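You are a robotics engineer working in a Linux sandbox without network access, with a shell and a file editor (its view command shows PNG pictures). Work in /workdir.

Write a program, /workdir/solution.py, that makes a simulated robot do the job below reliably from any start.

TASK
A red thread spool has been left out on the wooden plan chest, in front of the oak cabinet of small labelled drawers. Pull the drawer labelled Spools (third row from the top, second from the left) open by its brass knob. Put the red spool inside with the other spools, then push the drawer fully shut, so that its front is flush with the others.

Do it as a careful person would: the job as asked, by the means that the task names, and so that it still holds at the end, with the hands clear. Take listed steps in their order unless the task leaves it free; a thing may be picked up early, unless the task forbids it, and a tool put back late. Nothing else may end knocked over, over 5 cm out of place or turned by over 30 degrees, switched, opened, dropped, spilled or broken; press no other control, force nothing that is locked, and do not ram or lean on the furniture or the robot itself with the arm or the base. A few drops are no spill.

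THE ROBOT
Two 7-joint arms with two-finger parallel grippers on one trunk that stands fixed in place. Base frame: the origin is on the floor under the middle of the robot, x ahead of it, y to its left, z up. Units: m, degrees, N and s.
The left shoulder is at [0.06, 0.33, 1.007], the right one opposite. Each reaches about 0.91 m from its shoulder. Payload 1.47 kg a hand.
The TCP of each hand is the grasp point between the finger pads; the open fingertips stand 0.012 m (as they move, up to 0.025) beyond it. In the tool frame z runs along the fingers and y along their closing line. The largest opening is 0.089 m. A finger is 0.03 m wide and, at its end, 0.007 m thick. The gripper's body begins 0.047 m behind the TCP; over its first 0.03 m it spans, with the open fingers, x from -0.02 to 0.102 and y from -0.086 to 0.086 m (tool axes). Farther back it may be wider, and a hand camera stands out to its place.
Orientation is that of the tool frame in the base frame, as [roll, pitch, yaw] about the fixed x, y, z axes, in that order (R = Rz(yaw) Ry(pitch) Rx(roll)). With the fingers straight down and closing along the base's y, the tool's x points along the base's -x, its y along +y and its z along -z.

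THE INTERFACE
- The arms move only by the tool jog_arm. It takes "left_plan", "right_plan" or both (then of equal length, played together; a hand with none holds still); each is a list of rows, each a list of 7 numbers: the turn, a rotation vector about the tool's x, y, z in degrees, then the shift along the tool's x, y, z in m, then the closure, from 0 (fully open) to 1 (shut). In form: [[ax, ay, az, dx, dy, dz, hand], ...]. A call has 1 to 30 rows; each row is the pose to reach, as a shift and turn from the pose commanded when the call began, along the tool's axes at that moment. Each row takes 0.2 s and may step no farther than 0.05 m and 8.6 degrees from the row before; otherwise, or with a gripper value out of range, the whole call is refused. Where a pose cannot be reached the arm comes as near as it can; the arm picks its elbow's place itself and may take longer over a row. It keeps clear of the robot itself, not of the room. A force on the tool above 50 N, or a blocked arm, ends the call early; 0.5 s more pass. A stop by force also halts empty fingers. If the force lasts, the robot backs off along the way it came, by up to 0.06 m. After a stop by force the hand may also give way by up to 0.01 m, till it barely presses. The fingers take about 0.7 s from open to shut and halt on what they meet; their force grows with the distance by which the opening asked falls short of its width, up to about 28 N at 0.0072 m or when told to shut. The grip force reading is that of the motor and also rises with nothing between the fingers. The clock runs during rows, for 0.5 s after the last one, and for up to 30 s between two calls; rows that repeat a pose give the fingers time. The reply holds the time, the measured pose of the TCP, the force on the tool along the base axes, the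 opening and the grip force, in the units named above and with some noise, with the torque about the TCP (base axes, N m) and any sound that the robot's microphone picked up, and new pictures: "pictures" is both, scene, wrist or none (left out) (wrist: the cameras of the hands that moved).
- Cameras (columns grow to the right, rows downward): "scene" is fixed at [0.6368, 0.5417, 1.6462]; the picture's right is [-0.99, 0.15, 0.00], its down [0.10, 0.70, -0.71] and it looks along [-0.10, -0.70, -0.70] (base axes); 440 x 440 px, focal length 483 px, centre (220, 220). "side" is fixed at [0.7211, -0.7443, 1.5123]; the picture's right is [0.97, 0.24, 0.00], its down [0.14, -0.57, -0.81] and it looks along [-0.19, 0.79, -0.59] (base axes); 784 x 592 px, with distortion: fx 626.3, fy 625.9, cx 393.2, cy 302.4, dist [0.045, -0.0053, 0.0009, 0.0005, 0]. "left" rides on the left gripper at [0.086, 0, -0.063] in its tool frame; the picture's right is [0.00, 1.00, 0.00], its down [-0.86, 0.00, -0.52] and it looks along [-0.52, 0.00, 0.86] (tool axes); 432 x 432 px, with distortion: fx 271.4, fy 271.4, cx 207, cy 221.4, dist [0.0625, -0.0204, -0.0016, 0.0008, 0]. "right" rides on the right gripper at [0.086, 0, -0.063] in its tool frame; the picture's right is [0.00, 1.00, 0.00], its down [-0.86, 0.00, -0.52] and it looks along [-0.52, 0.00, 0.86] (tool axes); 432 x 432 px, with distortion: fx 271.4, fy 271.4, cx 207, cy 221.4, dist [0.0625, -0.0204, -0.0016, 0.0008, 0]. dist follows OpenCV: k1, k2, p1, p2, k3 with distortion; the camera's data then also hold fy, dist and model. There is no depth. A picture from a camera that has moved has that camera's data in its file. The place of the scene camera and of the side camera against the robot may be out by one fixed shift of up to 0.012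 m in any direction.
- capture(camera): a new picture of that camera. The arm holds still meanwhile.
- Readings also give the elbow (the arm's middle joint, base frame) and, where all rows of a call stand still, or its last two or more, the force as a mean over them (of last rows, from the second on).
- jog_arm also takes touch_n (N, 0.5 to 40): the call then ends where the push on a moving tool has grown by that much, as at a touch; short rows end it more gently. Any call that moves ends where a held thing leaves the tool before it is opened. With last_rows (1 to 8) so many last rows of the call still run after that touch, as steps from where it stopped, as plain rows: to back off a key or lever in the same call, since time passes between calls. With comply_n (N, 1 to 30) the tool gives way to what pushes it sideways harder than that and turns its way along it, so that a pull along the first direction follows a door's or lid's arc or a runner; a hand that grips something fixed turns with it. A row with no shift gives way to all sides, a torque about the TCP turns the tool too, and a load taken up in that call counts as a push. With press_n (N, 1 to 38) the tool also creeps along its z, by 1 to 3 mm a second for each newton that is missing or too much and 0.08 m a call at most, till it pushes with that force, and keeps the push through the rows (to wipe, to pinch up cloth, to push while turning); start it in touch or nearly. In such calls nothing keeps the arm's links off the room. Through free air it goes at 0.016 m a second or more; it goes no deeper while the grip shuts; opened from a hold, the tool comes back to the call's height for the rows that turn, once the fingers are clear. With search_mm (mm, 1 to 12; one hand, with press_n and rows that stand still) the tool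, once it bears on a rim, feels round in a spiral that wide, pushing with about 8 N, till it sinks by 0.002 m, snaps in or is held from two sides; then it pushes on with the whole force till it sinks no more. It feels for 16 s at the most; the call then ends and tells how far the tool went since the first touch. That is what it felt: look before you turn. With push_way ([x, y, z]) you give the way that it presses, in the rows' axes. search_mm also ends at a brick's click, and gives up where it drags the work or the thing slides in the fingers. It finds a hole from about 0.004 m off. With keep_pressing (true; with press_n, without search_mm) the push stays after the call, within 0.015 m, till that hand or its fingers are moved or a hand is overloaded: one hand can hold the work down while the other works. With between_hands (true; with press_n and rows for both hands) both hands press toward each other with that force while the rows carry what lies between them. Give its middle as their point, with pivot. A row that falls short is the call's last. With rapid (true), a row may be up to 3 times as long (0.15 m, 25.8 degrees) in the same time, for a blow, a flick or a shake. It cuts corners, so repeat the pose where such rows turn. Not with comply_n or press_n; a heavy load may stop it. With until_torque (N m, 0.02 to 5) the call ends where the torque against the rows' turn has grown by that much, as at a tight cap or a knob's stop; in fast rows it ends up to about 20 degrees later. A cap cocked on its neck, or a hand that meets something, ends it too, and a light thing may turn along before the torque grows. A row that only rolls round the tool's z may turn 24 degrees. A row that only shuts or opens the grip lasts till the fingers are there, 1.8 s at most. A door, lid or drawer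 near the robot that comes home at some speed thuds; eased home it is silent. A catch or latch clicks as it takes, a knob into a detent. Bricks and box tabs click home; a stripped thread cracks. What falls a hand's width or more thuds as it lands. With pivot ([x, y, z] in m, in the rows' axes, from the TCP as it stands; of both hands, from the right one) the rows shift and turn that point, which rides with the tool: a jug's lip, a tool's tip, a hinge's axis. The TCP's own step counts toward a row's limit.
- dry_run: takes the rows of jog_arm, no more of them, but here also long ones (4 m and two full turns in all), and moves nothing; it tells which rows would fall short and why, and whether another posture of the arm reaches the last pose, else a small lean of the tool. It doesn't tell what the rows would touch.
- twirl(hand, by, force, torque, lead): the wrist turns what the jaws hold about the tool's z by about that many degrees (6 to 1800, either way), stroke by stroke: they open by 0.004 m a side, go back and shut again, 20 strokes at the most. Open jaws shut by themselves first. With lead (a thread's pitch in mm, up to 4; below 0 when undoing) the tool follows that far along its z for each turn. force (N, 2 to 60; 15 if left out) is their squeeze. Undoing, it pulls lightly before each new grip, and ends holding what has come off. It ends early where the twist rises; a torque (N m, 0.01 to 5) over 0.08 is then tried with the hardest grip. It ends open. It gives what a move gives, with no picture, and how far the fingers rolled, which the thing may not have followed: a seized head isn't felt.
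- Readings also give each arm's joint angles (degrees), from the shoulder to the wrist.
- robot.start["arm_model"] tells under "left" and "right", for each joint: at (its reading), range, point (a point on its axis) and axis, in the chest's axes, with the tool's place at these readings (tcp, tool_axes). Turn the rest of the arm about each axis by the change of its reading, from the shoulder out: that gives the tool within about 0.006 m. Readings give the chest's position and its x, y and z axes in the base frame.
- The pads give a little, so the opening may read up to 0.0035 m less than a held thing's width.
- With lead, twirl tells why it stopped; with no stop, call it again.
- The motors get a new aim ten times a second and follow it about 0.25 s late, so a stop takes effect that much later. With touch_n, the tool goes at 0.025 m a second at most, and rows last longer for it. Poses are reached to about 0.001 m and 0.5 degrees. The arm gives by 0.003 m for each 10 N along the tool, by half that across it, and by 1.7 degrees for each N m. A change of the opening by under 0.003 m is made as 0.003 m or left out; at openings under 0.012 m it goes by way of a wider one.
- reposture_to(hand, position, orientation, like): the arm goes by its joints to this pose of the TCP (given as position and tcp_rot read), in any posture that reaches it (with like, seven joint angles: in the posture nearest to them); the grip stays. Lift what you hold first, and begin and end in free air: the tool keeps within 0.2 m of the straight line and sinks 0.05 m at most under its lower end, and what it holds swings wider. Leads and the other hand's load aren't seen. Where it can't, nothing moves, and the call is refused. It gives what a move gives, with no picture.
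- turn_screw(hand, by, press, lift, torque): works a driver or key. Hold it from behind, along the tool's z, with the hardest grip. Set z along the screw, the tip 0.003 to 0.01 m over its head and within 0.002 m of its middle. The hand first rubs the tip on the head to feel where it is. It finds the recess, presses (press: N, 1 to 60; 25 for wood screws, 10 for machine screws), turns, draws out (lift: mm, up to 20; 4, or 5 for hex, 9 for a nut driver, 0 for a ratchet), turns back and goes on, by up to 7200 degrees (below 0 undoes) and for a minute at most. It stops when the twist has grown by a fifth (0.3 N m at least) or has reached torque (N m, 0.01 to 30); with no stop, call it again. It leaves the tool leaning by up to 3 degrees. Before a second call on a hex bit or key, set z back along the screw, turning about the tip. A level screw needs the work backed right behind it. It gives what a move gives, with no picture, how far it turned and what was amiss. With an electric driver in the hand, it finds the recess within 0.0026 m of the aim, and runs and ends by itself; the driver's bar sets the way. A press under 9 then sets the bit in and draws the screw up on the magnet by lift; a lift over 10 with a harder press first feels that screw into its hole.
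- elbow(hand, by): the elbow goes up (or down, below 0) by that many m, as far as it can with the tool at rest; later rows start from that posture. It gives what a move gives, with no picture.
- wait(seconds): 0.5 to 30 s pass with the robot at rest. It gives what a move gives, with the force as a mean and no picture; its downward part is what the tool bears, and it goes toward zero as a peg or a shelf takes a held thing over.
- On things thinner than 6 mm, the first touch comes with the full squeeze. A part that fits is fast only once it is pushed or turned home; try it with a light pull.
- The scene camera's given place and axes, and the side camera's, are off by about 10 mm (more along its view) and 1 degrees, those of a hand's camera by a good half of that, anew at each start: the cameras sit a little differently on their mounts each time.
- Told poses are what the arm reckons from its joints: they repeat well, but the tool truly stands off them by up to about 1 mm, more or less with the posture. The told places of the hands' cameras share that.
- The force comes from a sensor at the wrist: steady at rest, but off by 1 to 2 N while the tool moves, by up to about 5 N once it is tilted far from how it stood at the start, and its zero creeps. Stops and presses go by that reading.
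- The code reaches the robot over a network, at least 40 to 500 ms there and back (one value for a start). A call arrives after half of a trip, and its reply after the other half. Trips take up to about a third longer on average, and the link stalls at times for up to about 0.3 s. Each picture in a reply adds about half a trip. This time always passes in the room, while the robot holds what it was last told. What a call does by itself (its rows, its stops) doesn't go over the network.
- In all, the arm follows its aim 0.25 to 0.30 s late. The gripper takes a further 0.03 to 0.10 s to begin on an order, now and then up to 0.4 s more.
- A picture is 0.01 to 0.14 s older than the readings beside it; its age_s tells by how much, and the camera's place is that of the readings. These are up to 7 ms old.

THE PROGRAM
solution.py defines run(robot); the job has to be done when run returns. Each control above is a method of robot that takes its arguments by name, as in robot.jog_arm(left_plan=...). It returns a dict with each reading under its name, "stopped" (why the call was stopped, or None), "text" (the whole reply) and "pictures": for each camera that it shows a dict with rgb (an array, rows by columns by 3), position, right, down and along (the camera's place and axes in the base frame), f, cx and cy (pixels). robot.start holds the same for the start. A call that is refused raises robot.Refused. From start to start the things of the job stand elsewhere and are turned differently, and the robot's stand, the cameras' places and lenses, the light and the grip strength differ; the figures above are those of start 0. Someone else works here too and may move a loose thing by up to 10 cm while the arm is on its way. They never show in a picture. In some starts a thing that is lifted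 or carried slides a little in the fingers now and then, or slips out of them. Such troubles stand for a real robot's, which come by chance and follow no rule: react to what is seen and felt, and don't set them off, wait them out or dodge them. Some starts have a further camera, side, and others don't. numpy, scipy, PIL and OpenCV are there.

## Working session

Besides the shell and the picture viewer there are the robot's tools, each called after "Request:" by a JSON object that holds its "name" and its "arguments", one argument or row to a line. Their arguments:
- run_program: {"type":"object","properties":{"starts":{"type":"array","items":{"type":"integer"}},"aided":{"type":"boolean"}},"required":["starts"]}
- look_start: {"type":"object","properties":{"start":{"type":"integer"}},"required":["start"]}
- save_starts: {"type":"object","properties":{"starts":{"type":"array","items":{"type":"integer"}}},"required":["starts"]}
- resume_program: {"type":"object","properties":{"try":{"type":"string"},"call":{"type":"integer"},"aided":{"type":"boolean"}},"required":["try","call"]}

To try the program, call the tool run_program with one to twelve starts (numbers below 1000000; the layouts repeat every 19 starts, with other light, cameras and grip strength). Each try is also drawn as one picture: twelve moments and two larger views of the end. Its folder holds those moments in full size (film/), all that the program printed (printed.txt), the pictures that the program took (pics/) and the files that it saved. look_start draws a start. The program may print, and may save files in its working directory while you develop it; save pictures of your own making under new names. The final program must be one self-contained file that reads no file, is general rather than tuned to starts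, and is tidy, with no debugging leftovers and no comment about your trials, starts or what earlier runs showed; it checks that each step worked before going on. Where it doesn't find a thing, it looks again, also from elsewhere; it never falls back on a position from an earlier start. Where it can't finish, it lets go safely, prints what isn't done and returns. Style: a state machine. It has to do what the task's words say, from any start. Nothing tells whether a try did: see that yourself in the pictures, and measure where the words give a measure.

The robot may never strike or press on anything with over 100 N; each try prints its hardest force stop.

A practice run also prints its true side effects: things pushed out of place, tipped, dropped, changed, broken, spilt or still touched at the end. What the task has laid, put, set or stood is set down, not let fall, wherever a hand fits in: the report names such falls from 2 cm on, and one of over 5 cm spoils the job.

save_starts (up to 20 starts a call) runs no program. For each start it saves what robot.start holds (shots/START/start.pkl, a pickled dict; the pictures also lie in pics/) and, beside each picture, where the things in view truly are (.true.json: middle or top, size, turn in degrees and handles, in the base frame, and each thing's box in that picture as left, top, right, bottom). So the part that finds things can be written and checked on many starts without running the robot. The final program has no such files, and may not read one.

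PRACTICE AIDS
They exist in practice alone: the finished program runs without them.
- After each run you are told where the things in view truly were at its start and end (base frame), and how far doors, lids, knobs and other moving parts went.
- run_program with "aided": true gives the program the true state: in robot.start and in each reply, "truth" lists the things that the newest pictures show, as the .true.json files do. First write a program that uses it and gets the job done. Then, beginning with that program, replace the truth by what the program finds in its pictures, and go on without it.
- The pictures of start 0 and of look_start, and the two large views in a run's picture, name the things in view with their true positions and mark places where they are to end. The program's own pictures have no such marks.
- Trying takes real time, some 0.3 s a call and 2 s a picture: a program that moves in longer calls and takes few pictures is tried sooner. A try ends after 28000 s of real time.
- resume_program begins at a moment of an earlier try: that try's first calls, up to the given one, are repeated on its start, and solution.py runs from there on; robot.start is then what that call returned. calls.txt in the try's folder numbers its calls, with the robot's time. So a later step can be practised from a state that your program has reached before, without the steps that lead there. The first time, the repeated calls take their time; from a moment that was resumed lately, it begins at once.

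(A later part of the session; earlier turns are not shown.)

```bash
cd /workdir && wc -l dev/master.py && sed -n 1,420p dev/master.py
```

```text
1133 dev/master.py
"""Put the red spool into the drawer labelled Spools and push the drawer shut.

The hand cameras find the cabinet by its grid of labels, which also calibrates their mounts.
From then on all places are in the cabinet's frame: its origin is the middle of the Spools label
with the drawer shut, x goes into the cabinet, y to the left and z up. Units: m, degrees, N.
"""
import itertools
import math
from collections import Counter, namedtuple

import cv2
import numpy as np
from scipy.optimize import least_squares
from scipy.spatial.transform import Rotation

INWARD, LEFTWARD, UP = np.eye(3)

# The cabinet, the drawer and the top of the plan chest.
COLUMNS, ROWS = 6, 4
SPOOLS_COLUMN, SPOOLS_ROW = 1, 2                # from the left and from the top, counted from 0
PITCH = np.array([0.155, 0.115])
LABEL_WIDTH = 0.0656
FACE = 0.0025
KNOB_TIP, KNOB_HEIGHT, KNOB_RADIUS = -0.026, -0.0415, 0.0105
PANEL = ([FACE, -0.07, -0.077], [FACE + 0.013, 0.07, 0.026])
INNER_HALF_WIDTH, WALL, FLOOR = 0.0615, 0.0055, -0.068
FULL_OPENING, FLUSH = 0.207, 0.002
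TABLE = -0.203
TABLE_ZONE = ([-0.30, -0.78], [FACE, 0.26])
HANDOVER_SPOT = np.array([-0.15, -0.225])
LIFT_SPOTS = [np.array(spot) for spot in itertools.product((-0.12, -0.15, -0.18), (-0.19, -0.21, -0.23, -0.25))]
BESIDE_DRAWER = np.array([-0.12, -0.15])
DRAWER_AZIMUTHS = range(-90, -49, 5)
CARRY_HEIGHT, DROP_HEIGHT = 0.015, 0.047
TRAVEL_HEIGHT = 0.10

# The spools.
SPOOL_RADIUS, THREAD_RADIUS, SPOOL_LENGTH, FLANGE = 0.014, 0.012, 0.036, 0.003

# The robot.
FULL_GAP, PAD_HALF_WIDTH = 0.0888, 0.016
RELEASE_PLAY = 0.006
WRIST_BACK, WRIST_OFFSET, WRIST_REACH, WRIST_RADIUS = 0.247, 0.076, 0.638, 0.075
POSTURES = {'survey': [46, -38, -7, 131, -44, 52, -124],
            'down': [5, -20, 0, 125, 0, 50, 0],
            'forward': [10, -5, 0, 140, 0, -25, 0],
            'level': [43, 12, 0, 143, 51, -64, -20]}
FORWARD_LEAN = 45                               # beyond this lean the wrist bends the other way
FAST, STEADY, SLOW, CREEP = 0.035, 0.012, 0.005, 0.001          # m a row

Spool = namedtuple('Spool', 'centre axis')
Pose = namedtuple('Pose', 'position axes')
Fit = namedtuple('Fit', 'depth play')           # fingertips past the spool's middle; opening beyond its width
Grasp = namedtuple('Grasp', 'spool azimuth lean width fit')
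Plan = namedtuple('Plan', 'hand grasp route drop')

EASY_FIT = Fit(0.004, 0.03)
ALL_FITS = [Fit(depth, play) for depth in (EASY_FIT.depth, -0.002, -0.007) for play in (EASY_FIT.play, 0.012)]


class Trouble(Exception):
    """A step did not work out."""


# ---------------------------------------------------------------------------------- geometry

def unit(vector):
    return vector / np.linalg.norm(vector)


def heading(azimuth):
    return np.array([math.cos(math.radians(azimuth)), math.sin(math.radians(azimuth)), 0.0])


def azimuth_of(vector):
    return math.degrees(math.atan2(vector[1], vector[0]))


def wrap(angle, period=360.0):
    return (angle + period / 2) % period - period / 2


def tool_axes(lean, azimuth, camera_on_top=True):
    """Fingers lean from straight down toward the azimuth and close along a level line."""
    along = math.sin(math.radians(lean)) * heading(azimuth) - math.cos(math.radians(lean)) * UP
    closing = heading(azimuth + (-90 if camera_on_top else 90))
    return np.column_stack([np.cross(closing, along), closing, along])


def lean_of(pose):
    return math.degrees(math.acos(np.clip(-pose.axes[2, 2], -1, 1)))


def resting_height(axis):
    """Height of the middle of a spool with this axis over what it stands or lies on."""
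    return SPOOL_LENGTH / 2 if axis[2] else SPOOL_RADIUS


def alike(first, second, tolerance):
    """Whether two spools are in the same place and turned the same way."""
    return np.linalg.norm(first.centre - second.centre) < tolerance and abs(first.axis @ second.axis) > 0.97


def box_distance(points, low, high):
    excess = np.maximum(np.asarray(low) - points, points - np.asarray(high))
    return np.linalg.norm(np.maximum(excess, 0), axis=-1) + np.minimum(excess.max(-1), 0)


def circle(centre, axis, radius, count=32):
    first = unit(np.cross(axis, INWARD if abs(axis[2]) > 0.7 else UP))
    angles = np.linspace(0, 2 * math.pi, count, endpoint=False)[:, None]
    return centre + radius * (np.cos(angles) * first + np.sin(angles) * np.cross(axis, first))


class Frame:
    """The frame that the program works in: the base frame until the cabinet is found."""

    def __init__(self):
        self.set(np.zeros(3), 0.0)

    def set(self, origin, yaw):
        self.origin, self.yaw = np.array(origin, float), yaw
        self.axes = Rotation.from_euler('z', yaw).as_matrix()

    def from_base(self, position, axes):
        return Pose(self.axes.T @ (position - self.origin), self.axes.T @ axes)

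    def to_base(self, position, axes):
        return Pose(self.origin + self.axes @ position, self.axes @ axes)


# ------------------------------------------------------------------------------------ seeing

class View:
    """A picture of a hand's camera; mount is that camera's shift and turn off its told place."""

    def __init__(self, picture, mount, frame):
        self.rgb, self.mount, self.frame = picture['rgb'], mount, frame
        self.told = Pose(np.array(picture['position'], float),
                         np.array([picture['right'], picture['down'], picture['along']], float).T)
        self.focal = np.array([picture['f'], picture.get('fy', picture['f'])], float)
        self.middle = np.array([picture['cx'], picture['cy']], float)
        self.distortion = np.array(picture.get('dist', np.zeros(5)), float)
        self.logs = np.log(cv2.GaussianBlur(self.rgb.astype(np.float32), (0, 0), 0.7) + 3)

    @property
    def pose(self):
        position, axes = self.told
        turn = Rotation.from_rotvec(self.mount[3:]).as_matrix()
        return self.frame.from_base(position + axes @ self.mount[:3], axes @ turn)

    def rays(self, pixels):
        matrix = np.array([[self.focal[0], 0, self.middle[0]], [0, self.focal[1], self.middle[1]], [0, 0, 1]])
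        flat = cv2.undistortPoints(np.asarray(pixels, float).reshape(-1, 1, 2), matrix, self.distortion)[:, 0]
        return np.column_stack([flat, np.ones(len(flat))]) @ self.pose.axes.T

    def project(self, points):
        position, axes = self.pose
        local = (points - position) @ axes
        x, y = np.moveaxis(np.clip(local[..., :2] / np.maximum(local[..., 2:], 1e-6), -1.2, 1.2), -1, 0)
        k1, k2, p1, p2, k3 = self.distortion
        r2 = x * x + y * y
        gain = 1 + r2 * (k1 + r2 * (k2 + r2 * k3))
        bent = [x * gain + 2 * p1 * x * y + p2 * (r2 + 2 * x * x), y * gain + 2 * p2 * x * y + p1 * (r2 + 2 * y * y)]
        return np.stack(bent, -1) * self.focal + self.middle

    def sample(self, points):
        """Log colours at a two-dimensional array of points; NaN outside the picture."""
        pixels = self.project(points).astype(np.float32)
        return cv2.remap(self.logs, pixels, None, cv2.INTER_LINEAR, borderValue=(math.nan,) * 3)


def find_labels(view):
    """Pale oblongs on an upright face: for each, the ray to its middle (camera axes) and its angular width."""
    paleness = np.exp(view.logs[..., 2] - view.logs[..., 0])
    corner = np.array(paleness.shape[::-1]) - 3
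    groups = []
    for level in np.arange(0.40, 0.92, 0.03):
        contours, _ = cv2.findContours((paleness > level).astype(np.uint8), cv2.RETR_LIST, cv2.CHAIN_APPROX_NONE)
        for contour in contours:
            if not 25 < len(contour) < 700 or cv2.contourArea(contour, oriented=True) > -60:
                continue
            if contour.min() < 2 or (contour > corner).any():
                continue
            rays = view.rays(contour)
            if rays[:, 0].min() < 0.2:
                continue
            flat = (rays[:, 1:] / rays[:, :1]).astype(np.float32)
            moments, size = cv2.moments(flat), np.ptp(flat, axis=0)
            if moments['m00'] <= 0.8 * np.prod(cv2.minAreaRect(flat)[1]) or not 1.7 < size[0] / size[1] < 3.6:
                continue
            middle = np.array([moments['m10'], moments['m01']]) / moments['m00']
            group = next((g for g in groups if np.abs(g[0][:2] - middle).max() < 0.3 * size[1]), None)
            if group is None:
                groups.append([np.append(middle, size[0])])
            else:
                group.append(np.append(middle, size[0]))
    labels = []
    for group in groups:
        if len(group) >= 3:
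            y, z, width = np.median(group, axis=0)
            ray = view.pose.axes.T @ [1, y, z]
            labels.append((ray / ray[2], width))
    return labels


class Cabinet:
    """Fits the cabinet's frame and the cameras' mounts to the labels in all pictures given."""

    def __init__(self, frame, mounts):
        self.frame, self.mounts = frame, mounts
        self.pitch = PITCH.copy()
        self.sightings = []

    def add(self, view):
        self.sightings.append((view, find_labels(view)))

    def on_grid(self, view, labels, tolerance):
        """The labels that lie on the grid, as (ray, (column, row)) counted from the frame's origin."""
        position, axes = view.pose
        matches = []
        for ray, width in labels:
            way = axes @ ray
            spot = (position - way * position[0] / way[0])[1:]
            cell = np.round(spot / self.pitch)
            if (np.abs(spot - cell * self.pitch).max() < tolerance
                    and 0.75 < -width * position[0] / LABEL_WIDTH < 1.25):
                matches.append((ray, cell))
        return matches

    def guess(self):
        """Lay the frame on whichever label, at whichever distance and turn, puts most labels on the grid."""
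        view, labels = max(self.sightings, key=lambda sighting: len(sighting[1]))
        self.frame.set(np.zeros(3), 0.0)
        position, axes = view.pose
        anchors = [axes @ ray / (axes @ ray)[0] * LABEL_WIDTH / width for ray, width in labels[:8]]
        best = (0, np.zeros(3), 0.0)
        for anchor, scale, yaw in itertools.product(anchors, np.arange(0.85, 1.1, 0.025), range(-24, 25, 3)):
            self.frame.set(position + scale * anchor, math.radians(yaw))
            score = sum(len(self.on_grid(view, labels, tolerance)) for tolerance in (0.005, 0.015))
            if score > best[0]:
                best = (score, self.frame.origin, self.frame.yaw)
        self.frame.set(*best[1:])

    def refine(self):
        """Adjust frame, pitch and mounts together; gives the grid cells that were seen."""
        for tolerance in (0.035, 0.008):
            matched = [(view, self.on_grid(view, labels, tolerance)) for view, labels in self.sightings]
            matched = [(view, *map(np.array, zip(*matches))) for view, matches in matched if matches]
            if sum(len(rays) for _, rays, _ in matched) < 8:
                return np.zeros((0, 2))

            def errors(values):
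                self.frame.set(values[:3], values[3])
                self.pitch = values[4:6].copy()
                self.mounts[:] = values[6:].reshape(self.mounts.shape)
                parts = [0.3 * (self.mounts / np.repeat([0.005, 0.01], 3)).ravel(), 0.3 * (self.pitch - PITCH) / 0.001]
                for view, rays, cells in matched:
                    position, axes = view.pose
                    local = (np.insert(cells * self.pitch, 0, 0, axis=1) - position) @ axes
                    parts.append(((local[:, :2] / local[:, 2:] - rays[:, :2]) * view.focal).ravel())
                return np.concatenate(parts)

            first = np.concatenate([self.frame.origin, [self.frame.yaw], self.pitch, self.mounts.ravel()])
            errors(least_squares(errors, first, loss='soft_l1', f_scale=0.5, x_scale=0.01).x)
        return np.vstack([cells for _, _, cells in matched])

    def locate(self):
        """True once the whole grid is seen, so that the Spools drawer can be counted off."""
        self.guess()
        cells = self.refine()
        if not len(cells) or tuple(np.ptp(cells, axis=0) + 1) != (COLUMNS, ROWS):
            self.frame.set(np.zeros(3), 0.0)
            self.mounts[:] = 0
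            return False
        shift = (cells.max(axis=0) - [SPOOLS_COLUMN, SPOOLS_ROW]) * self.pitch
        self.frame.set(self.frame.origin + self.frame.axes @ [0, *shift], self.frame.yaw)
        return True


def measure_opening(view):
    """How far the Spools label stands out of the cabinet, or None if it is not in the picture."""
    position, axes = view.pose
    for ray, width in find_labels(view):
        way = axes @ ray
        spot = position - way * position[2] / way[2]
        if (abs(spot[1]) < 0.008 and -FULL_OPENING - 0.03 < spot[0] < 0.01
                and 0.85 < width * (spot[0] - position[0]) / LABEL_WIDTH < 1.15):
            return -spot[0]
    return None


def plane_grid(origin, across, down, low, high, step):
    first, second = np.meshgrid(*(np.arange(a, b + step / 2, step) for a, b in zip(low, high)))
    return origin + first[..., None] * across + second[..., None] * down


def peaks(scores, spacing, least):
    """Indices of the local maxima, the highest first."""
    scores = np.nan_to_num(scores).astype(np.float32)
    spots = np.argwhere((scores >= cv2.dilate(scores, np.ones((spacing, spacing), np.uint8))) & (scores > least))
    return sorted(map(tuple, spots), key=lambda spot: -scores[spot])


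def spool_colours(view, points, opening):
    """How much redder (thread) and how much yellower (flanges) than the table top each point looks."""
    eye = view.pose.position

    def at_height(height):
        return eye + (points - eye) * (height - eye[2]) / np.minimum(points[..., 2:] - eye[2], -1e-6)

    logs = view.sample(points)
    bare = (box_distance(at_height(TABLE)[..., :2], *TABLE_ZONE) < 0) & np.isfinite(logs[..., 0])
    for height in np.linspace(PANEL[0][2], min(PANEL[1][2], eye[2]), 6):
        bare &= box_distance(at_height(height)[..., :2], [FACE - opening, PANEL[0][1]], [1, PANEL[1][1]]) > 0
    if bare.sum() < 100:
        return np.zeros(points.shape[:2] + (2,), np.float32)
    tint = logs[..., 1:] - logs[..., :1]
    lit = bare & (logs[..., 0] > np.percentile(logs[bare][:, 0], 80) - 0.6)
    green, blue = np.moveaxis(tint - np.median(tint[lit], axis=0), -1, 0)
    colours = np.stack([0.3 * blue - green, green - blue], -1)
    return np.where(bare[..., None], colours, 0).astype(np.float32)


def match_spool(view, spot, opening):
    """Fit a standing or lying spool near a spot of the table; gives the likeness and the spool."""
    eye, step, half, margin = view.pose.position, 0.0006, 54, 36
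    sight = unit(spot - eye)
    across = unit(np.cross(sight, view.pose.axes[:, 1]))
    plane = np.column_stack([across, np.cross(sight, across)])
    extent = np.full(2, (half + margin) * step)
    colours = spool_colours(view, plane_grid(spot, *plane.T, -extent, extent, step), opening)
    patch = np.clip(colours / 0.16, 0, 1)
    blur = 0.9 * np.linalg.norm(spot - eye) / view.focal[0] / step

    def on_plane(points):
        ways = points - eye
        return (eye + ways * ((spot - eye) @ sight) / (ways @ sight)[..., None] - spot) @ plane / step

    def likeness(axis):
        centre = np.append(spot[:2], TABLE + resting_height(axis))
        toward = axis if axis @ sight < 0 else -axis
        end = SPOOL_LENGTH / 2
        template = np.zeros((2 * half + 1, 2 * half + 1, 2), np.float32)
        for limits, radius, colour in (((-end, FLANGE - end), SPOOL_RADIUS, (0.3, 0.6)),
                                       ((FLANGE - end, end - FLANGE), THREAD_RADIUS, (1, 0)),
                                       ((end - FLANGE, end), SPOOL_RADIUS, (0, 1))):
            rims = on_plane(np.vstack([circle(centre + toward * limit, axis, radius) for limit in limits]))
            cv2.fillConvexPoly(template, cv2.convexHull(np.int32((rims + half) * 16)), colour, shift=4)
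        scores = cv2.matchTemplate(patch, cv2.GaussianBlur(template, (0, 0), blur), cv2.TM_CCOEFF_NORMED)
        _, score, _, best = cv2.minMaxLoc(scores)
        way = spot + plane @ (on_plane(centre) + best - margin) * step - eye
        return score, Spool(eye + way * (centre[2] - eye[2]) / way[2], axis)

    if patch.max() < 0.4:
        return 0.0, None
    lying = max((likeness(heading(angle)) for angle in range(0, 180, 15)), key=lambda fit: fit[0])
    finer = [likeness(heading(azimuth_of(lying[1].axis) + turn)) for turn in (-6, -3, 3, 6)]
    return max([likeness(UP), lying] + finer, key=lambda fit: fit[0])


def find_spool(view, opening, expected=None):
    """The red spool on the table top, or None."""
    step = 0.002
    points = plane_grid(UP * (TABLE + SPOOL_RADIUS), INWARD, LEFTWARD, *TABLE_ZONE, step)
    colours = spool_colours(view, points, opening)
    redness = cv2.GaussianBlur(colours[..., 0], (0, 0), 0.004 / step)
    not_wood = cv2.GaussianBlur(np.float32(colours.sum(axis=2) < -0.18), (0, 0), 0.012 / step)
    spots = [points[index] for index in peaks(redness, 15, 0.04) if not_wood[index] < 0.35][:6]
    if expected is not None:
        spots.append(expected.centre)
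    score, spool = max((match_spool(view, spot, opening) for spot in spots), key=lambda fit: fit[0], default=(0, None))
    if spool is not None:
        score, spool = match_spool(view, spool.centre, opening)
    find_spool.score = score
    if spool is None:
        return None
    return spool if score > (0.6 if expected is not None and alike(spool, expected, 0.005) else 0.68) else None


def drawer_grid(opening, height, margin, step):
    """Points of a level plane in the open part of the drawer, a margin off its walls."""
    side = INNER_HALF_WIDTH - margin
    return plane_grid(UP * height, INWARD, LEFTWARD, [PANEL[1][0] + margin - opening, -side], [FACE - margin, side], step)


def find_tops(view, opening):
    """Middles of the spools that stand in the drawer: bright discs with a sharp rim all round."""
    points = drawer_grid(opening, FLOOR + SPOOL_LENGTH, SPOOL_RADIUS - 0.004, 0.001)
    contrast = []
    for spoke in circle(np.zeros(3), UP, 1.0, 24):
        inside, outside = (view.sample(points + spoke * (SPOOL_RADIUS + off))[..., 0] for off in (-0.0016, 0.0016))
        contrast.append(np.nan_to_num(inside - outside))
    contrast = np.array(contrast)
    all_round = np.percentile(contrast, 25, axis=0)
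    sharpness = cv2.GaussianBlur(np.tanh(contrast / 0.5).mean(axis=0), (0, 0), 1.0)
    find_tops.all = [(round(float(sharpness[i]), 2), round(float(all_round[i]), 2)) for i in peaks(sharpness, 25, 0.03)][6:11]
    return [points[index] for index in peaks(sharpness, 25, 0.42) if all_round[index] > 0.08]


def red_gain(before, after, opening):
    """How much redder the inside of the drawer has become, at the most, between two pictures from one place."""
    points = drawer_grid(opening, FLOOR + SPOOL_LENGTH, 0.004, 0.001)
    change = np.nan_to_num((after.sample(points) - before.sample(points)) @ np.float32([0.7, -1, 0.3]))
    return cv2.GaussianBlur(change - np.median(change), (0, 0), 4).max()


# ---------------------------------------------------------------------------------- planning

def box_edges(low, high, spacing):
    lines = [np.linspace(a, b, max(2, int((b - a) / spacing) + 2)) for a, b in zip(low, high)]
    grid = np.stack(np.meshgrid(*lines), -1).reshape(-1, 3)
    return grid[(np.isclose(grid, low) | np.isclose(grid, high)).sum(axis=1) >= 2]


def tip_length(gap):
    return 0.025 - 0.013 * (gap / FULL_GAP) ** 2


def hand_outline(gap):
```

```bash
cd /workdir && sed -n 420,800p dev/master.py
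```

```text
def hand_outline(gap):
    """Points on the edges of the gripper and its camera, in the tool frame."""
    half, tip = gap / 2, tip_length(gap)
    knuckle = [(half + 0.014, tip - 0.044), (min(half + 0.051, 0.086), -0.045), (0.053, -0.07)]
    finger = np.vstack([box_edges([-PAD_HALF_WIDTH, half, tip - 0.045], [PAD_HALF_WIDTH, half + 0.007, tip], 0.008),
                        box_edges([-0.008, half, tip - 0.045], [0.008, half + 0.012, tip - 0.01], 0.008),
                        *(np.linspace([x, *a], [x, *b], 10) for x in (-0.007, 0.007) for a, b in zip(knuckle, knuckle[1:]))])
    return np.vstack([finger, finger * [1, -1, 1],
                      box_edges([-0.022, -0.053, -0.1], [0.028, 0.053, -0.047], 0.015),
                      box_edges([-0.04, -0.05, -0.29], [0.04, 0.05, -0.1], 0.03),
                      box_edges([-0.058, -0.017, -0.125], [-0.035, 0.017, -0.083], 0.015),
                      box_edges([0.068, -0.017, -0.102], [0.106, 0.017, -0.06], 0.012)])


def clearance(points, opening, tops=()):
    """The least distance of the points from the cabinet, its knobs, the open drawer and the spools in it."""
    out = INWARD * opening
    mirrored = np.column_stack([points[:, 0], np.abs(points[:, 1]), points[:, 2]])
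    from_knob = points - UP * KNOB_HEIGHT
    from_any_knob = np.column_stack([points[:, 0], wrap(from_knob[:, 1:], PITCH)])
    knob = ([KNOB_TIP, -KNOB_RADIUS, -KNOB_RADIUS], [FACE, KNOB_RADIUS, KNOB_RADIUS])
    distances = [FACE - points[:, 0], box_distance(from_any_knob, *knob), box_distance(from_knob + out, *knob),
                 box_distance(points + out, *PANEL),
                 box_distance(mirrored + out, [FACE, INNER_HALF_WIDTH, PANEL[0][2]], [1, INNER_HALF_WIDTH + WALL, 0]),
                 box_distance(mirrored + out, [FACE, -1, PANEL[0][2]], [1, INNER_HALF_WIDTH, FLOOR - 0.004])]
    for top in tops:
        beside = np.column_stack([np.linalg.norm(points[:, :2] - top[:2], axis=1), points[:, 2]])
        distances.append(box_distance(beside, [-1, -1], [SPOOL_RADIUS, top[2]]))
    return min(distance.min() for distance in distances)


def placed(outline, pose):
    return pose.position + outline @ pose.axes.T


def along_path(poses, spacing=0.02):
    """The poses of a path, with more of them in between."""
    for first, second in zip(poses, poses[1:]):
        turn = Rotation.from_matrix(first.axes.T @ second.axes).as_rotvec()
        count = max(np.linalg.norm(second.position - first.position), 0.1 * np.linalg.norm(turn)) / spacing
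        for share in np.linspace(0, 1, int(count) + 2):
            yield Pose(first.position + share * (second.position - first.position),
                       first.axes @ Rotation.from_rotvec(share * turn).as_matrix())


def shifted(pose, by):
    return Pose(pose.position + by, pose.axes)


def grasp_pose(grasp):
    """The fingers reach down as far as their lower corner stays above the ground."""
    axes = tool_axes(grasp.lean, grasp.azimuth)
    corner = PAD_HALF_WIDTH * math.sin(math.radians(grasp.lean))
    height = max(0.016, corner + 0.005) if grasp.spool.axis[2] else corner + 0.0035
    tips = (grasp.spool.centre + (height - resting_height(grasp.spool.axis)) * UP
            + grasp.fit.depth * heading(grasp.azimuth))
    return Pose(tips - tip_length(grasp.width) * axes[:, 2], axes)


def carried(grasp, spot, azimuth, level):
    """The same grasp with the spool resting on another spot and the hand turned to another azimuth."""
    turn = Rotation.from_euler('z', azimuth - grasp.azimuth, degrees=True)
    axis = UP if grasp.spool.axis[2] else turn.apply(grasp.spool.axis)
    return grasp._replace(spool=Spool(np.append(spot[:2], level + resting_height(axis)), axis), azimuth=azimuth)


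def loaded_outline(grasp, play):
    """The hand's outline with the fingers this much wider than the spool, and the spool in them."""
    position, axes = grasp_pose(grasp)
    centre, axis = grasp.spool
    rims = np.vstack([circle(centre + end * axis * SPOOL_LENGTH / 2, axis, SPOOL_RADIUS) for end in (-1, 0, 1)])
    rims = rims[rims[:, 2] > rims[:, 2].min() + 0.004] if play else rims
    return np.vstack([hand_outline(grasp.width + play), (rims - position) @ axes])


def way_in(pose):
    """The poses that lead down to this one: at travel height, near, and right over it."""
    forward = np.cross(UP, pose.axes[:, 1])
    near = pose.position - 0.10 * pose.axes[:, 2] - 0.06 * forward
    high = np.append((near - 0.05 * forward)[:2], max(TRAVEL_HEIGHT, near[2]))
    steep = lean_of(pose) < FORWARD_LEAN
    return [Pose(high, pose.axes if steep else tool_axes(80, azimuth_of(forward))),
            Pose(near, pose.axes), shifted(pose, -0.045 * pose.axes[:, 2])]


def path_room(hand, path, outline, opening):
    """The least room that hand and wrist have along a path; below zero if the arm does not reach."""
    steps = list(along_path(path))
    if not all(map(hand.reaches, steps)):
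        return -1.0
    return min(clearance(np.vstack([placed(outline, step) for step in steps]), opening),
               clearance(np.vstack([hand.wrist_points(step) for step in steps]), opening) - WRIST_RADIUS)


def table_room(hand, grasp, opening):
    pose = grasp_pose(grasp)
    outline = hand_outline(grasp.width + grasp.fit.play)
    if placed(outline, pose)[:, 2].min() < TABLE + 0.002:
        return -1.0
    return path_room(hand, way_in(pose) + [pose], outline, opening)


def table_grasps(hand, spool, opening, leans, fits, most_askew):
    """The grasps that this hand can make, the easiest first. The fingers square up a spool that lies askew."""
    least_room = 0.007 if fits == [EASY_FIT] else 0.003
    radial = hand.azimuth_to(spool.centre)
    if spool.axis[2]:
        ways = [(turn, 2 * SPOOL_RADIUS, 0) for turn in range(-40, 41, 10)]
    else:
        ways = [(wrap(azimuth_of(spool.axis) + 90 * quarter + askew - radial),
                 SPOOL_LENGTH if quarter % 2 else 2 * SPOOL_RADIUS, askew)
                for quarter in range(4) for askew in range(-most_askew, most_askew + 1, 12)]
    rated = []
    for (turn, width, askew), (rank, lean), fit in itertools.product(ways, enumerate(leans), fits):
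        if abs(turn) <= hand.free_turn(lean) and not (spool.axis[2] and fit.depth < -0.003):
            squared = spool._replace(axis=Rotation.from_euler('z', askew, degrees=True).apply(spool.axis))
            grasp = Grasp(squared, radial + turn, lean, width, fit)
            room = table_room(hand, grasp, opening)
            if room > least_room:
                effort = abs(turn) / 20 + rank / 2 + abs(askew) / 8 + fits.index(fit) / 2
                rated.append((effort + max(0, 0.015 - room) / 0.002, grasp))
    return [grasp for _, grasp in sorted(rated, key=lambda entry: entry[0])[:10]]


def low_route(hand, grasp, goal, opening):
    """Poses that carry the spool just above the table from one grasp to another, or None."""
    start, last = grasp_pose(grasp), shifted(grasp_pose(goal), CARRY_HEIGHT * UP)
    outline = loaded_outline(grasp, 0)
    lead = []
    if grasp.spool.centre[0] > KNOB_TIP - 2 * SPOOL_RADIUS:      # draw it out from under the knobs first
        start = shifted(start, -0.04 * heading(grasp.azimuth))
        lead = [shifted(start, 0.003 * UP)]
    first = shifted(start, CARRY_HEIGHT * UP)
    backed = shifted(first, min(0, last.position[0] - first.position[0]) * INWARD)
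    needed = np.clip(clearance(placed(outline, first), opening) - 0.001, 0.003, 0.012)
    for route in ([first, last], [first, backed, last]):
        if path_room(hand, route, outline, opening) > needed:
            return lead + route
    return None


def plan_handover(hand, taker, grasp, opening, most_askew):
    """Set the spool down where, and turned as, the hand that reaches into the drawer can take it; or None."""
    radial = hand.azimuth_to(HANDOVER_SPOT)
    turns = sorted(range(-120, 121, 5), key=abs)
    for azimuth in (radial + turn for turn in turns if abs(turn) <= hand.free_turn(grasp.lean)):
        drop = carried(grasp, HANDOVER_SPOT, azimuth, TABLE)
        askew = wrap(azimuth_of(drop.spool.axis) - taker.azimuth_to(HANDOVER_SPOT), 180)
        if ((drop.spool.axis[2] or abs(askew) < most_askew) and abs(azimuth - grasp.azimuth) < 170
                and table_room(hand, drop, opening) > 0.008):
            route = low_route(hand, grasp, drop, opening)
            if route:
                return Plan(hand, grasp, route, drop)
    return None


def roomiest_in_drawer(hand, grasps, outline, opening, tops):
    """Of these grasps inside the drawer, the one that leaves most room around the outline; or None."""
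    best, most = None, 0.001
    for grasp in grasps:
        pose = grasp_pose(grasp)
        if hand.reaches(shifted(pose, DROP_HEIGHT * UP)):
            points = placed(outline, pose)
            room = clearance(points[points[:, 2] < 0.1], opening, tops)
            if room > most:
                best, most = grasp, room
    note('gap', best, most)
    return best


def find_gap(hand, grasp, opening, tops):
    """The same grasp at the roomiest free spot among the other spools, or None."""
    others = np.array(tops)[:, :2]
    limits = others.min(axis=0) - 0.004, others.max(axis=0) + 0.004
    spots = plane_grid(np.zeros(3), INWARD, LEFTWARD, *limits, 0.002).reshape(-1, 3)
    spots = spots[np.linalg.norm(spots[:, None, :2] - others, axis=2).min(axis=1) > 2 * SPOOL_RADIUS + 0.005]
    drops = [carried(grasp, spot, azimuth, FLOOR) for azimuth in DRAWER_AZIMUTHS for spot in spots]
    return roomiest_in_drawer(hand, drops, loaded_outline(grasp, RELEASE_PLAY), opening, tops)


def over_walls(grasp):
    """The pose over a grasp inside the drawer at which the spool clears the walls."""
    return grasp_pose(carried(grasp, grasp.spool.centre, grasp.azimuth + 20, CARRY_HEIGHT))


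def plan_reseat(hand, top, opening, others):
    """Take the spool that stands in the drawer with this top, and set it down in the gap; or None."""
    spool, width = Spool(top - UP * SPOOL_LENGTH / 2, UP), 2 * SPOOL_RADIUS
    grasps = [Grasp(spool, azimuth, 30, width, EASY_FIT._replace(play=RELEASE_PLAY)) for azimuth in DRAWER_AZIMUTHS]
    grasp = roomiest_in_drawer(hand, grasps, hand_outline(width + RELEASE_PLAY), opening, others)
    drop = grasp and find_gap(hand, grasp, opening, others)
    return drop and Plan(hand, grasp, [shifted(grasp_pose(end), DROP_HEIGHT * UP) for end in (grasp, drop)], drop)


def plan_put_in(hand, grasp, drop, opening):
    """Low to near the drawer, up beside it, over its wall and into the gap; or None."""
    here = grasp.spool.centre[:2]
    beside = carried(grasp, BESIDE_DRAWER, hand.azimuth_to(BESIDE_DRAWER) - 5, CARRY_HEIGHT)
    over = [grasp_pose(beside), over_walls(drop)]

    def effort(spot):
        return np.linalg.norm(spot - BESIDE_DRAWER) + 0.6 * np.linalg.norm(spot - here)

    for spot in sorted(LIFT_SPOTS + [here], key=effort):
        for azimuth in (hand.azimuth_to(spot), grasp.azimuth):
            lift = carried(grasp, spot, azimuth, TABLE)
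            high = [shifted(grasp_pose(lift), CARRY_HEIGHT * UP)] + over
            if path_room(hand, high, loaded_outline(grasp, 0), opening) > 0.01:
                route = low_route(hand, grasp, lift, opening)
                if route:
                    return Plan(hand, grasp, route + over + [shifted(grasp_pose(drop), DROP_HEIGHT * UP)], drop)
    return None


# ------------------------------------------------------------------------------------ moving

class Hand:
    """One arm with its gripper and camera."""

    def __init__(self, robot, name, frame, mount):
        self.robot, self.name, self.frame, self.mount = robot, name, frame, mount
        self.reading = robot.start
        self.side = 1 if name == 'left' else -1
        self.closure = 0.0
        self.posture = None
        shoulder = robot.start['arm_model'][name]['point'][1]
        self.shoulder = robot.start['chest position'] + np.array(robot.start['chest axes']).T @ shoulder

    @property
    def pose(self):
        axes = Rotation.from_euler('xyz', self.reading[self.name + '_tcp_rot'], degrees=True).as_matrix()
        return self.frame.from_base(np.array(self.reading[self.name + '_position']), axes)

    @property
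    def gap(self):
        return self.reading[self.name + '_finger_gap']

    @property
    def wound_up(self):
        joints = self.reading[self.name + '_joint angles']
        return max(abs(joints[2]), abs(joints[4])) > 80

    def from_shoulder(self, point):
        return point - self.frame.axes.T @ (self.shoulder - self.frame.origin)

    def azimuth_to(self, point):
        return azimuth_of(self.from_shoulder(np.append(point[:2], 0)))

    def reaches(self, pose):
        along = pose.axes[:, 2]
        wrist = self.from_shoulder(pose.position - WRIST_BACK * along)
        beside = np.linalg.norm(wrist - (wrist @ along) * along)
        return math.hypot(wrist @ along, beside - WRIST_OFFSET) < WRIST_REACH

    def wrist_points(self, pose):
        """Points on the axes of wrist and forearm, with the elbow upright and with it swung outward."""
        along = pose.axes[:, 2]
        flange = pose.position - WRIST_BACK * along
        back = -unit(self.from_shoulder(flange))
        offset = WRIST_OFFSET * unit(back - (back @ along) * along)
        wrists = flange + Rotation.from_rotvec(np.outer([0, 25 * self.side], along), degrees=True).apply(offset)
        return np.vstack([wrists + length * (back + 0.4 * UP) for length in (0, 0.05, 0.1)])

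    @staticmethod
    def free_turn(lean):
        """How far the hand may turn out of the arm's plane: least at the lean where the wrist is straight."""
        return float(np.interp(lean, [10, 20, 30, 35, 45, 55], [120, 60, 40, 30, 0, 30]))

    def look(self):
        return View(self.robot.capture(camera=self.name)['pictures'][self.name], self.mount, self.frame)

    def jog(self, pose, step=FAST, touch=None, rest=1):
        """Go straight to a pose; False if the arm was stopped on the way."""
        for _ in range(10):
            position, axes = self.pose
            shift = axes.T @ (pose.position - position)
            turn = Rotation.from_matrix(axes.T @ pose.axes).as_rotvec(degrees=True)
            count = max(1, math.ceil(np.linalg.norm(shift) / step), math.ceil(np.linalg.norm(turn) / 5))
            shares = [min(row / count, 1) for row in range(1, min(count + rest, 30) + 1)]
            rows = [[*map(float, share * turn), *map(float, share * shift), self.closure] for share in shares]
            guard = {'touch_n': touch} if touch else {}
            self.reading = self.robot.jog_arm(**{self.name + '_plan': rows}, **guard)
            self.log('jog')
            if self.reading['stopped']:
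                return False
            if shares[-1] == 1:
                return True
        return False

    def move(self, pose, step=FAST, touch=None, settle=0.004):
        """Go to a pose through free air, once more if it is missed by more than settle, and make sure of being there."""
        for _ in range(2):
            if not self.jog(pose, step, touch):
                raise Trouble(f'the {self.name} hand was stopped: {self.reading["stopped"]}')
            miss = np.linalg.norm(self.pose.position - pose.position)
            if miss < settle:
                return
        if miss > 0.006:
            raise Trouble(f'the {self.name} hand does not reach its aim')

    def grip(self, gap):
        closure = float(np.clip(1 - gap / FULL_GAP, 0, 1))
        if closure != self.closure:
            self.reading = self.robot.jog_arm(**{self.name + '_plan': [[0.0] * 6 + [closure]] * 3})
            self.closure = closure
            self.log('grip')

    def travel(self, pose, posture):
        """Go to a pose high above the table; by the joints if the arm has to change its posture or has wound itself up."""
        if posture == self.posture and not self.wound_up:
            self.move(pose)
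        if posture != self.posture or self.wound_up:
            position, axes = self.frame.to_base(*pose)
            self.reading = self.robot.reposture_to(
                hand=self.name, position=position.tolist(), like=POSTURES[posture],
                orientation=Rotation.from_matrix(axes).as_euler('xyz', degrees=True).tolist())
            self.log('rep')
            if self.reading['stopped']:
                raise Trouble(f'the {self.name} arm was stopped: {self.reading["stopped"]}')
            self.posture = posture
            self.move(pose)

    def withdraw(self):
        """Back along the fingers and up to travel height."""
        if self.posture not in (None, 'survey') and self.pose.position[2] < TRAVEL_HEIGHT - 0.02:
            high, near, over = way_in(self.pose)
            self.jog(over, STEADY)
            self.jog(near)
            self.move(high)

    def park(self):
        rest = self.frame.from_base(self.shoulder + [0.34, 0.05 * self.side, 0.11], tool_axes(25, 0))
        if np.linalg.norm(self.pose.position - rest.position) > 0.02:
            self.withdraw()
            self.travel(rest, 'down')

    def log(self, tag):
        r, n = self.reading, self.name
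        LOG.append(f"{r['time_s']:.1f} {tag} {n} {np.round(self.pose.position, 4)} {r[n + '_tcp_rot']} F{r[n + '_wrist_force']} g{self.gap} "
                   f"q{np.round(r[n + '_joint angles']).astype(int)} ez{r[n + '_elbow'][2]:.2f} {(r['stopped'] or '')[:150]} {'SHORT' if 'reach' in r['text'] else ''}")


LOG = []


def note(*words):
    LOG.append('# ' + ' '.join(map(str, words)))


# ------------------------------------------------------------------------------------ the job

class Job:
    """The state machine: each state is a method that returns the next state."""

    MOST_VISITS = {'survey': 2, 'calibrate': 2, 'open_drawer': 10, 'inspect_drawer': 5, 'search_table': 30,
                   'choose_grasp': 40, 'take_again': 4, 'check_drawer': 20, 'shut_drawer': 12}

    def __init__(self, robot):
        self.robot = robot
        frame, mounts = Frame(), np.zeros((2, 6))
        self.left, self.right = (Hand(robot, name, frame, mount) for name, mount in zip(('left', 'right'), mounts))
        self.cabinet = Cabinet(frame, mounts)
        self.visits = Counter()
        self.opening = 0.0
        self.shut_reading = 0.0
        self.drawer_views, self.tops = [], []
        self.spool, self.hand = None, self.right
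        self.plan, self.trail, self.lost_at = None, [], None
        self.vain_searches = 0
        self.spool_inside = self.making_room = False

    def run(self):
        state = self.survey
        while state:
            name = state.__name__
            self.visits[name] += 1
            note(name)
            if self.visits[name] > self.MOST_VISITS.get(name, math.inf):
                state = self.give_up(state)
                continue
            try:
```

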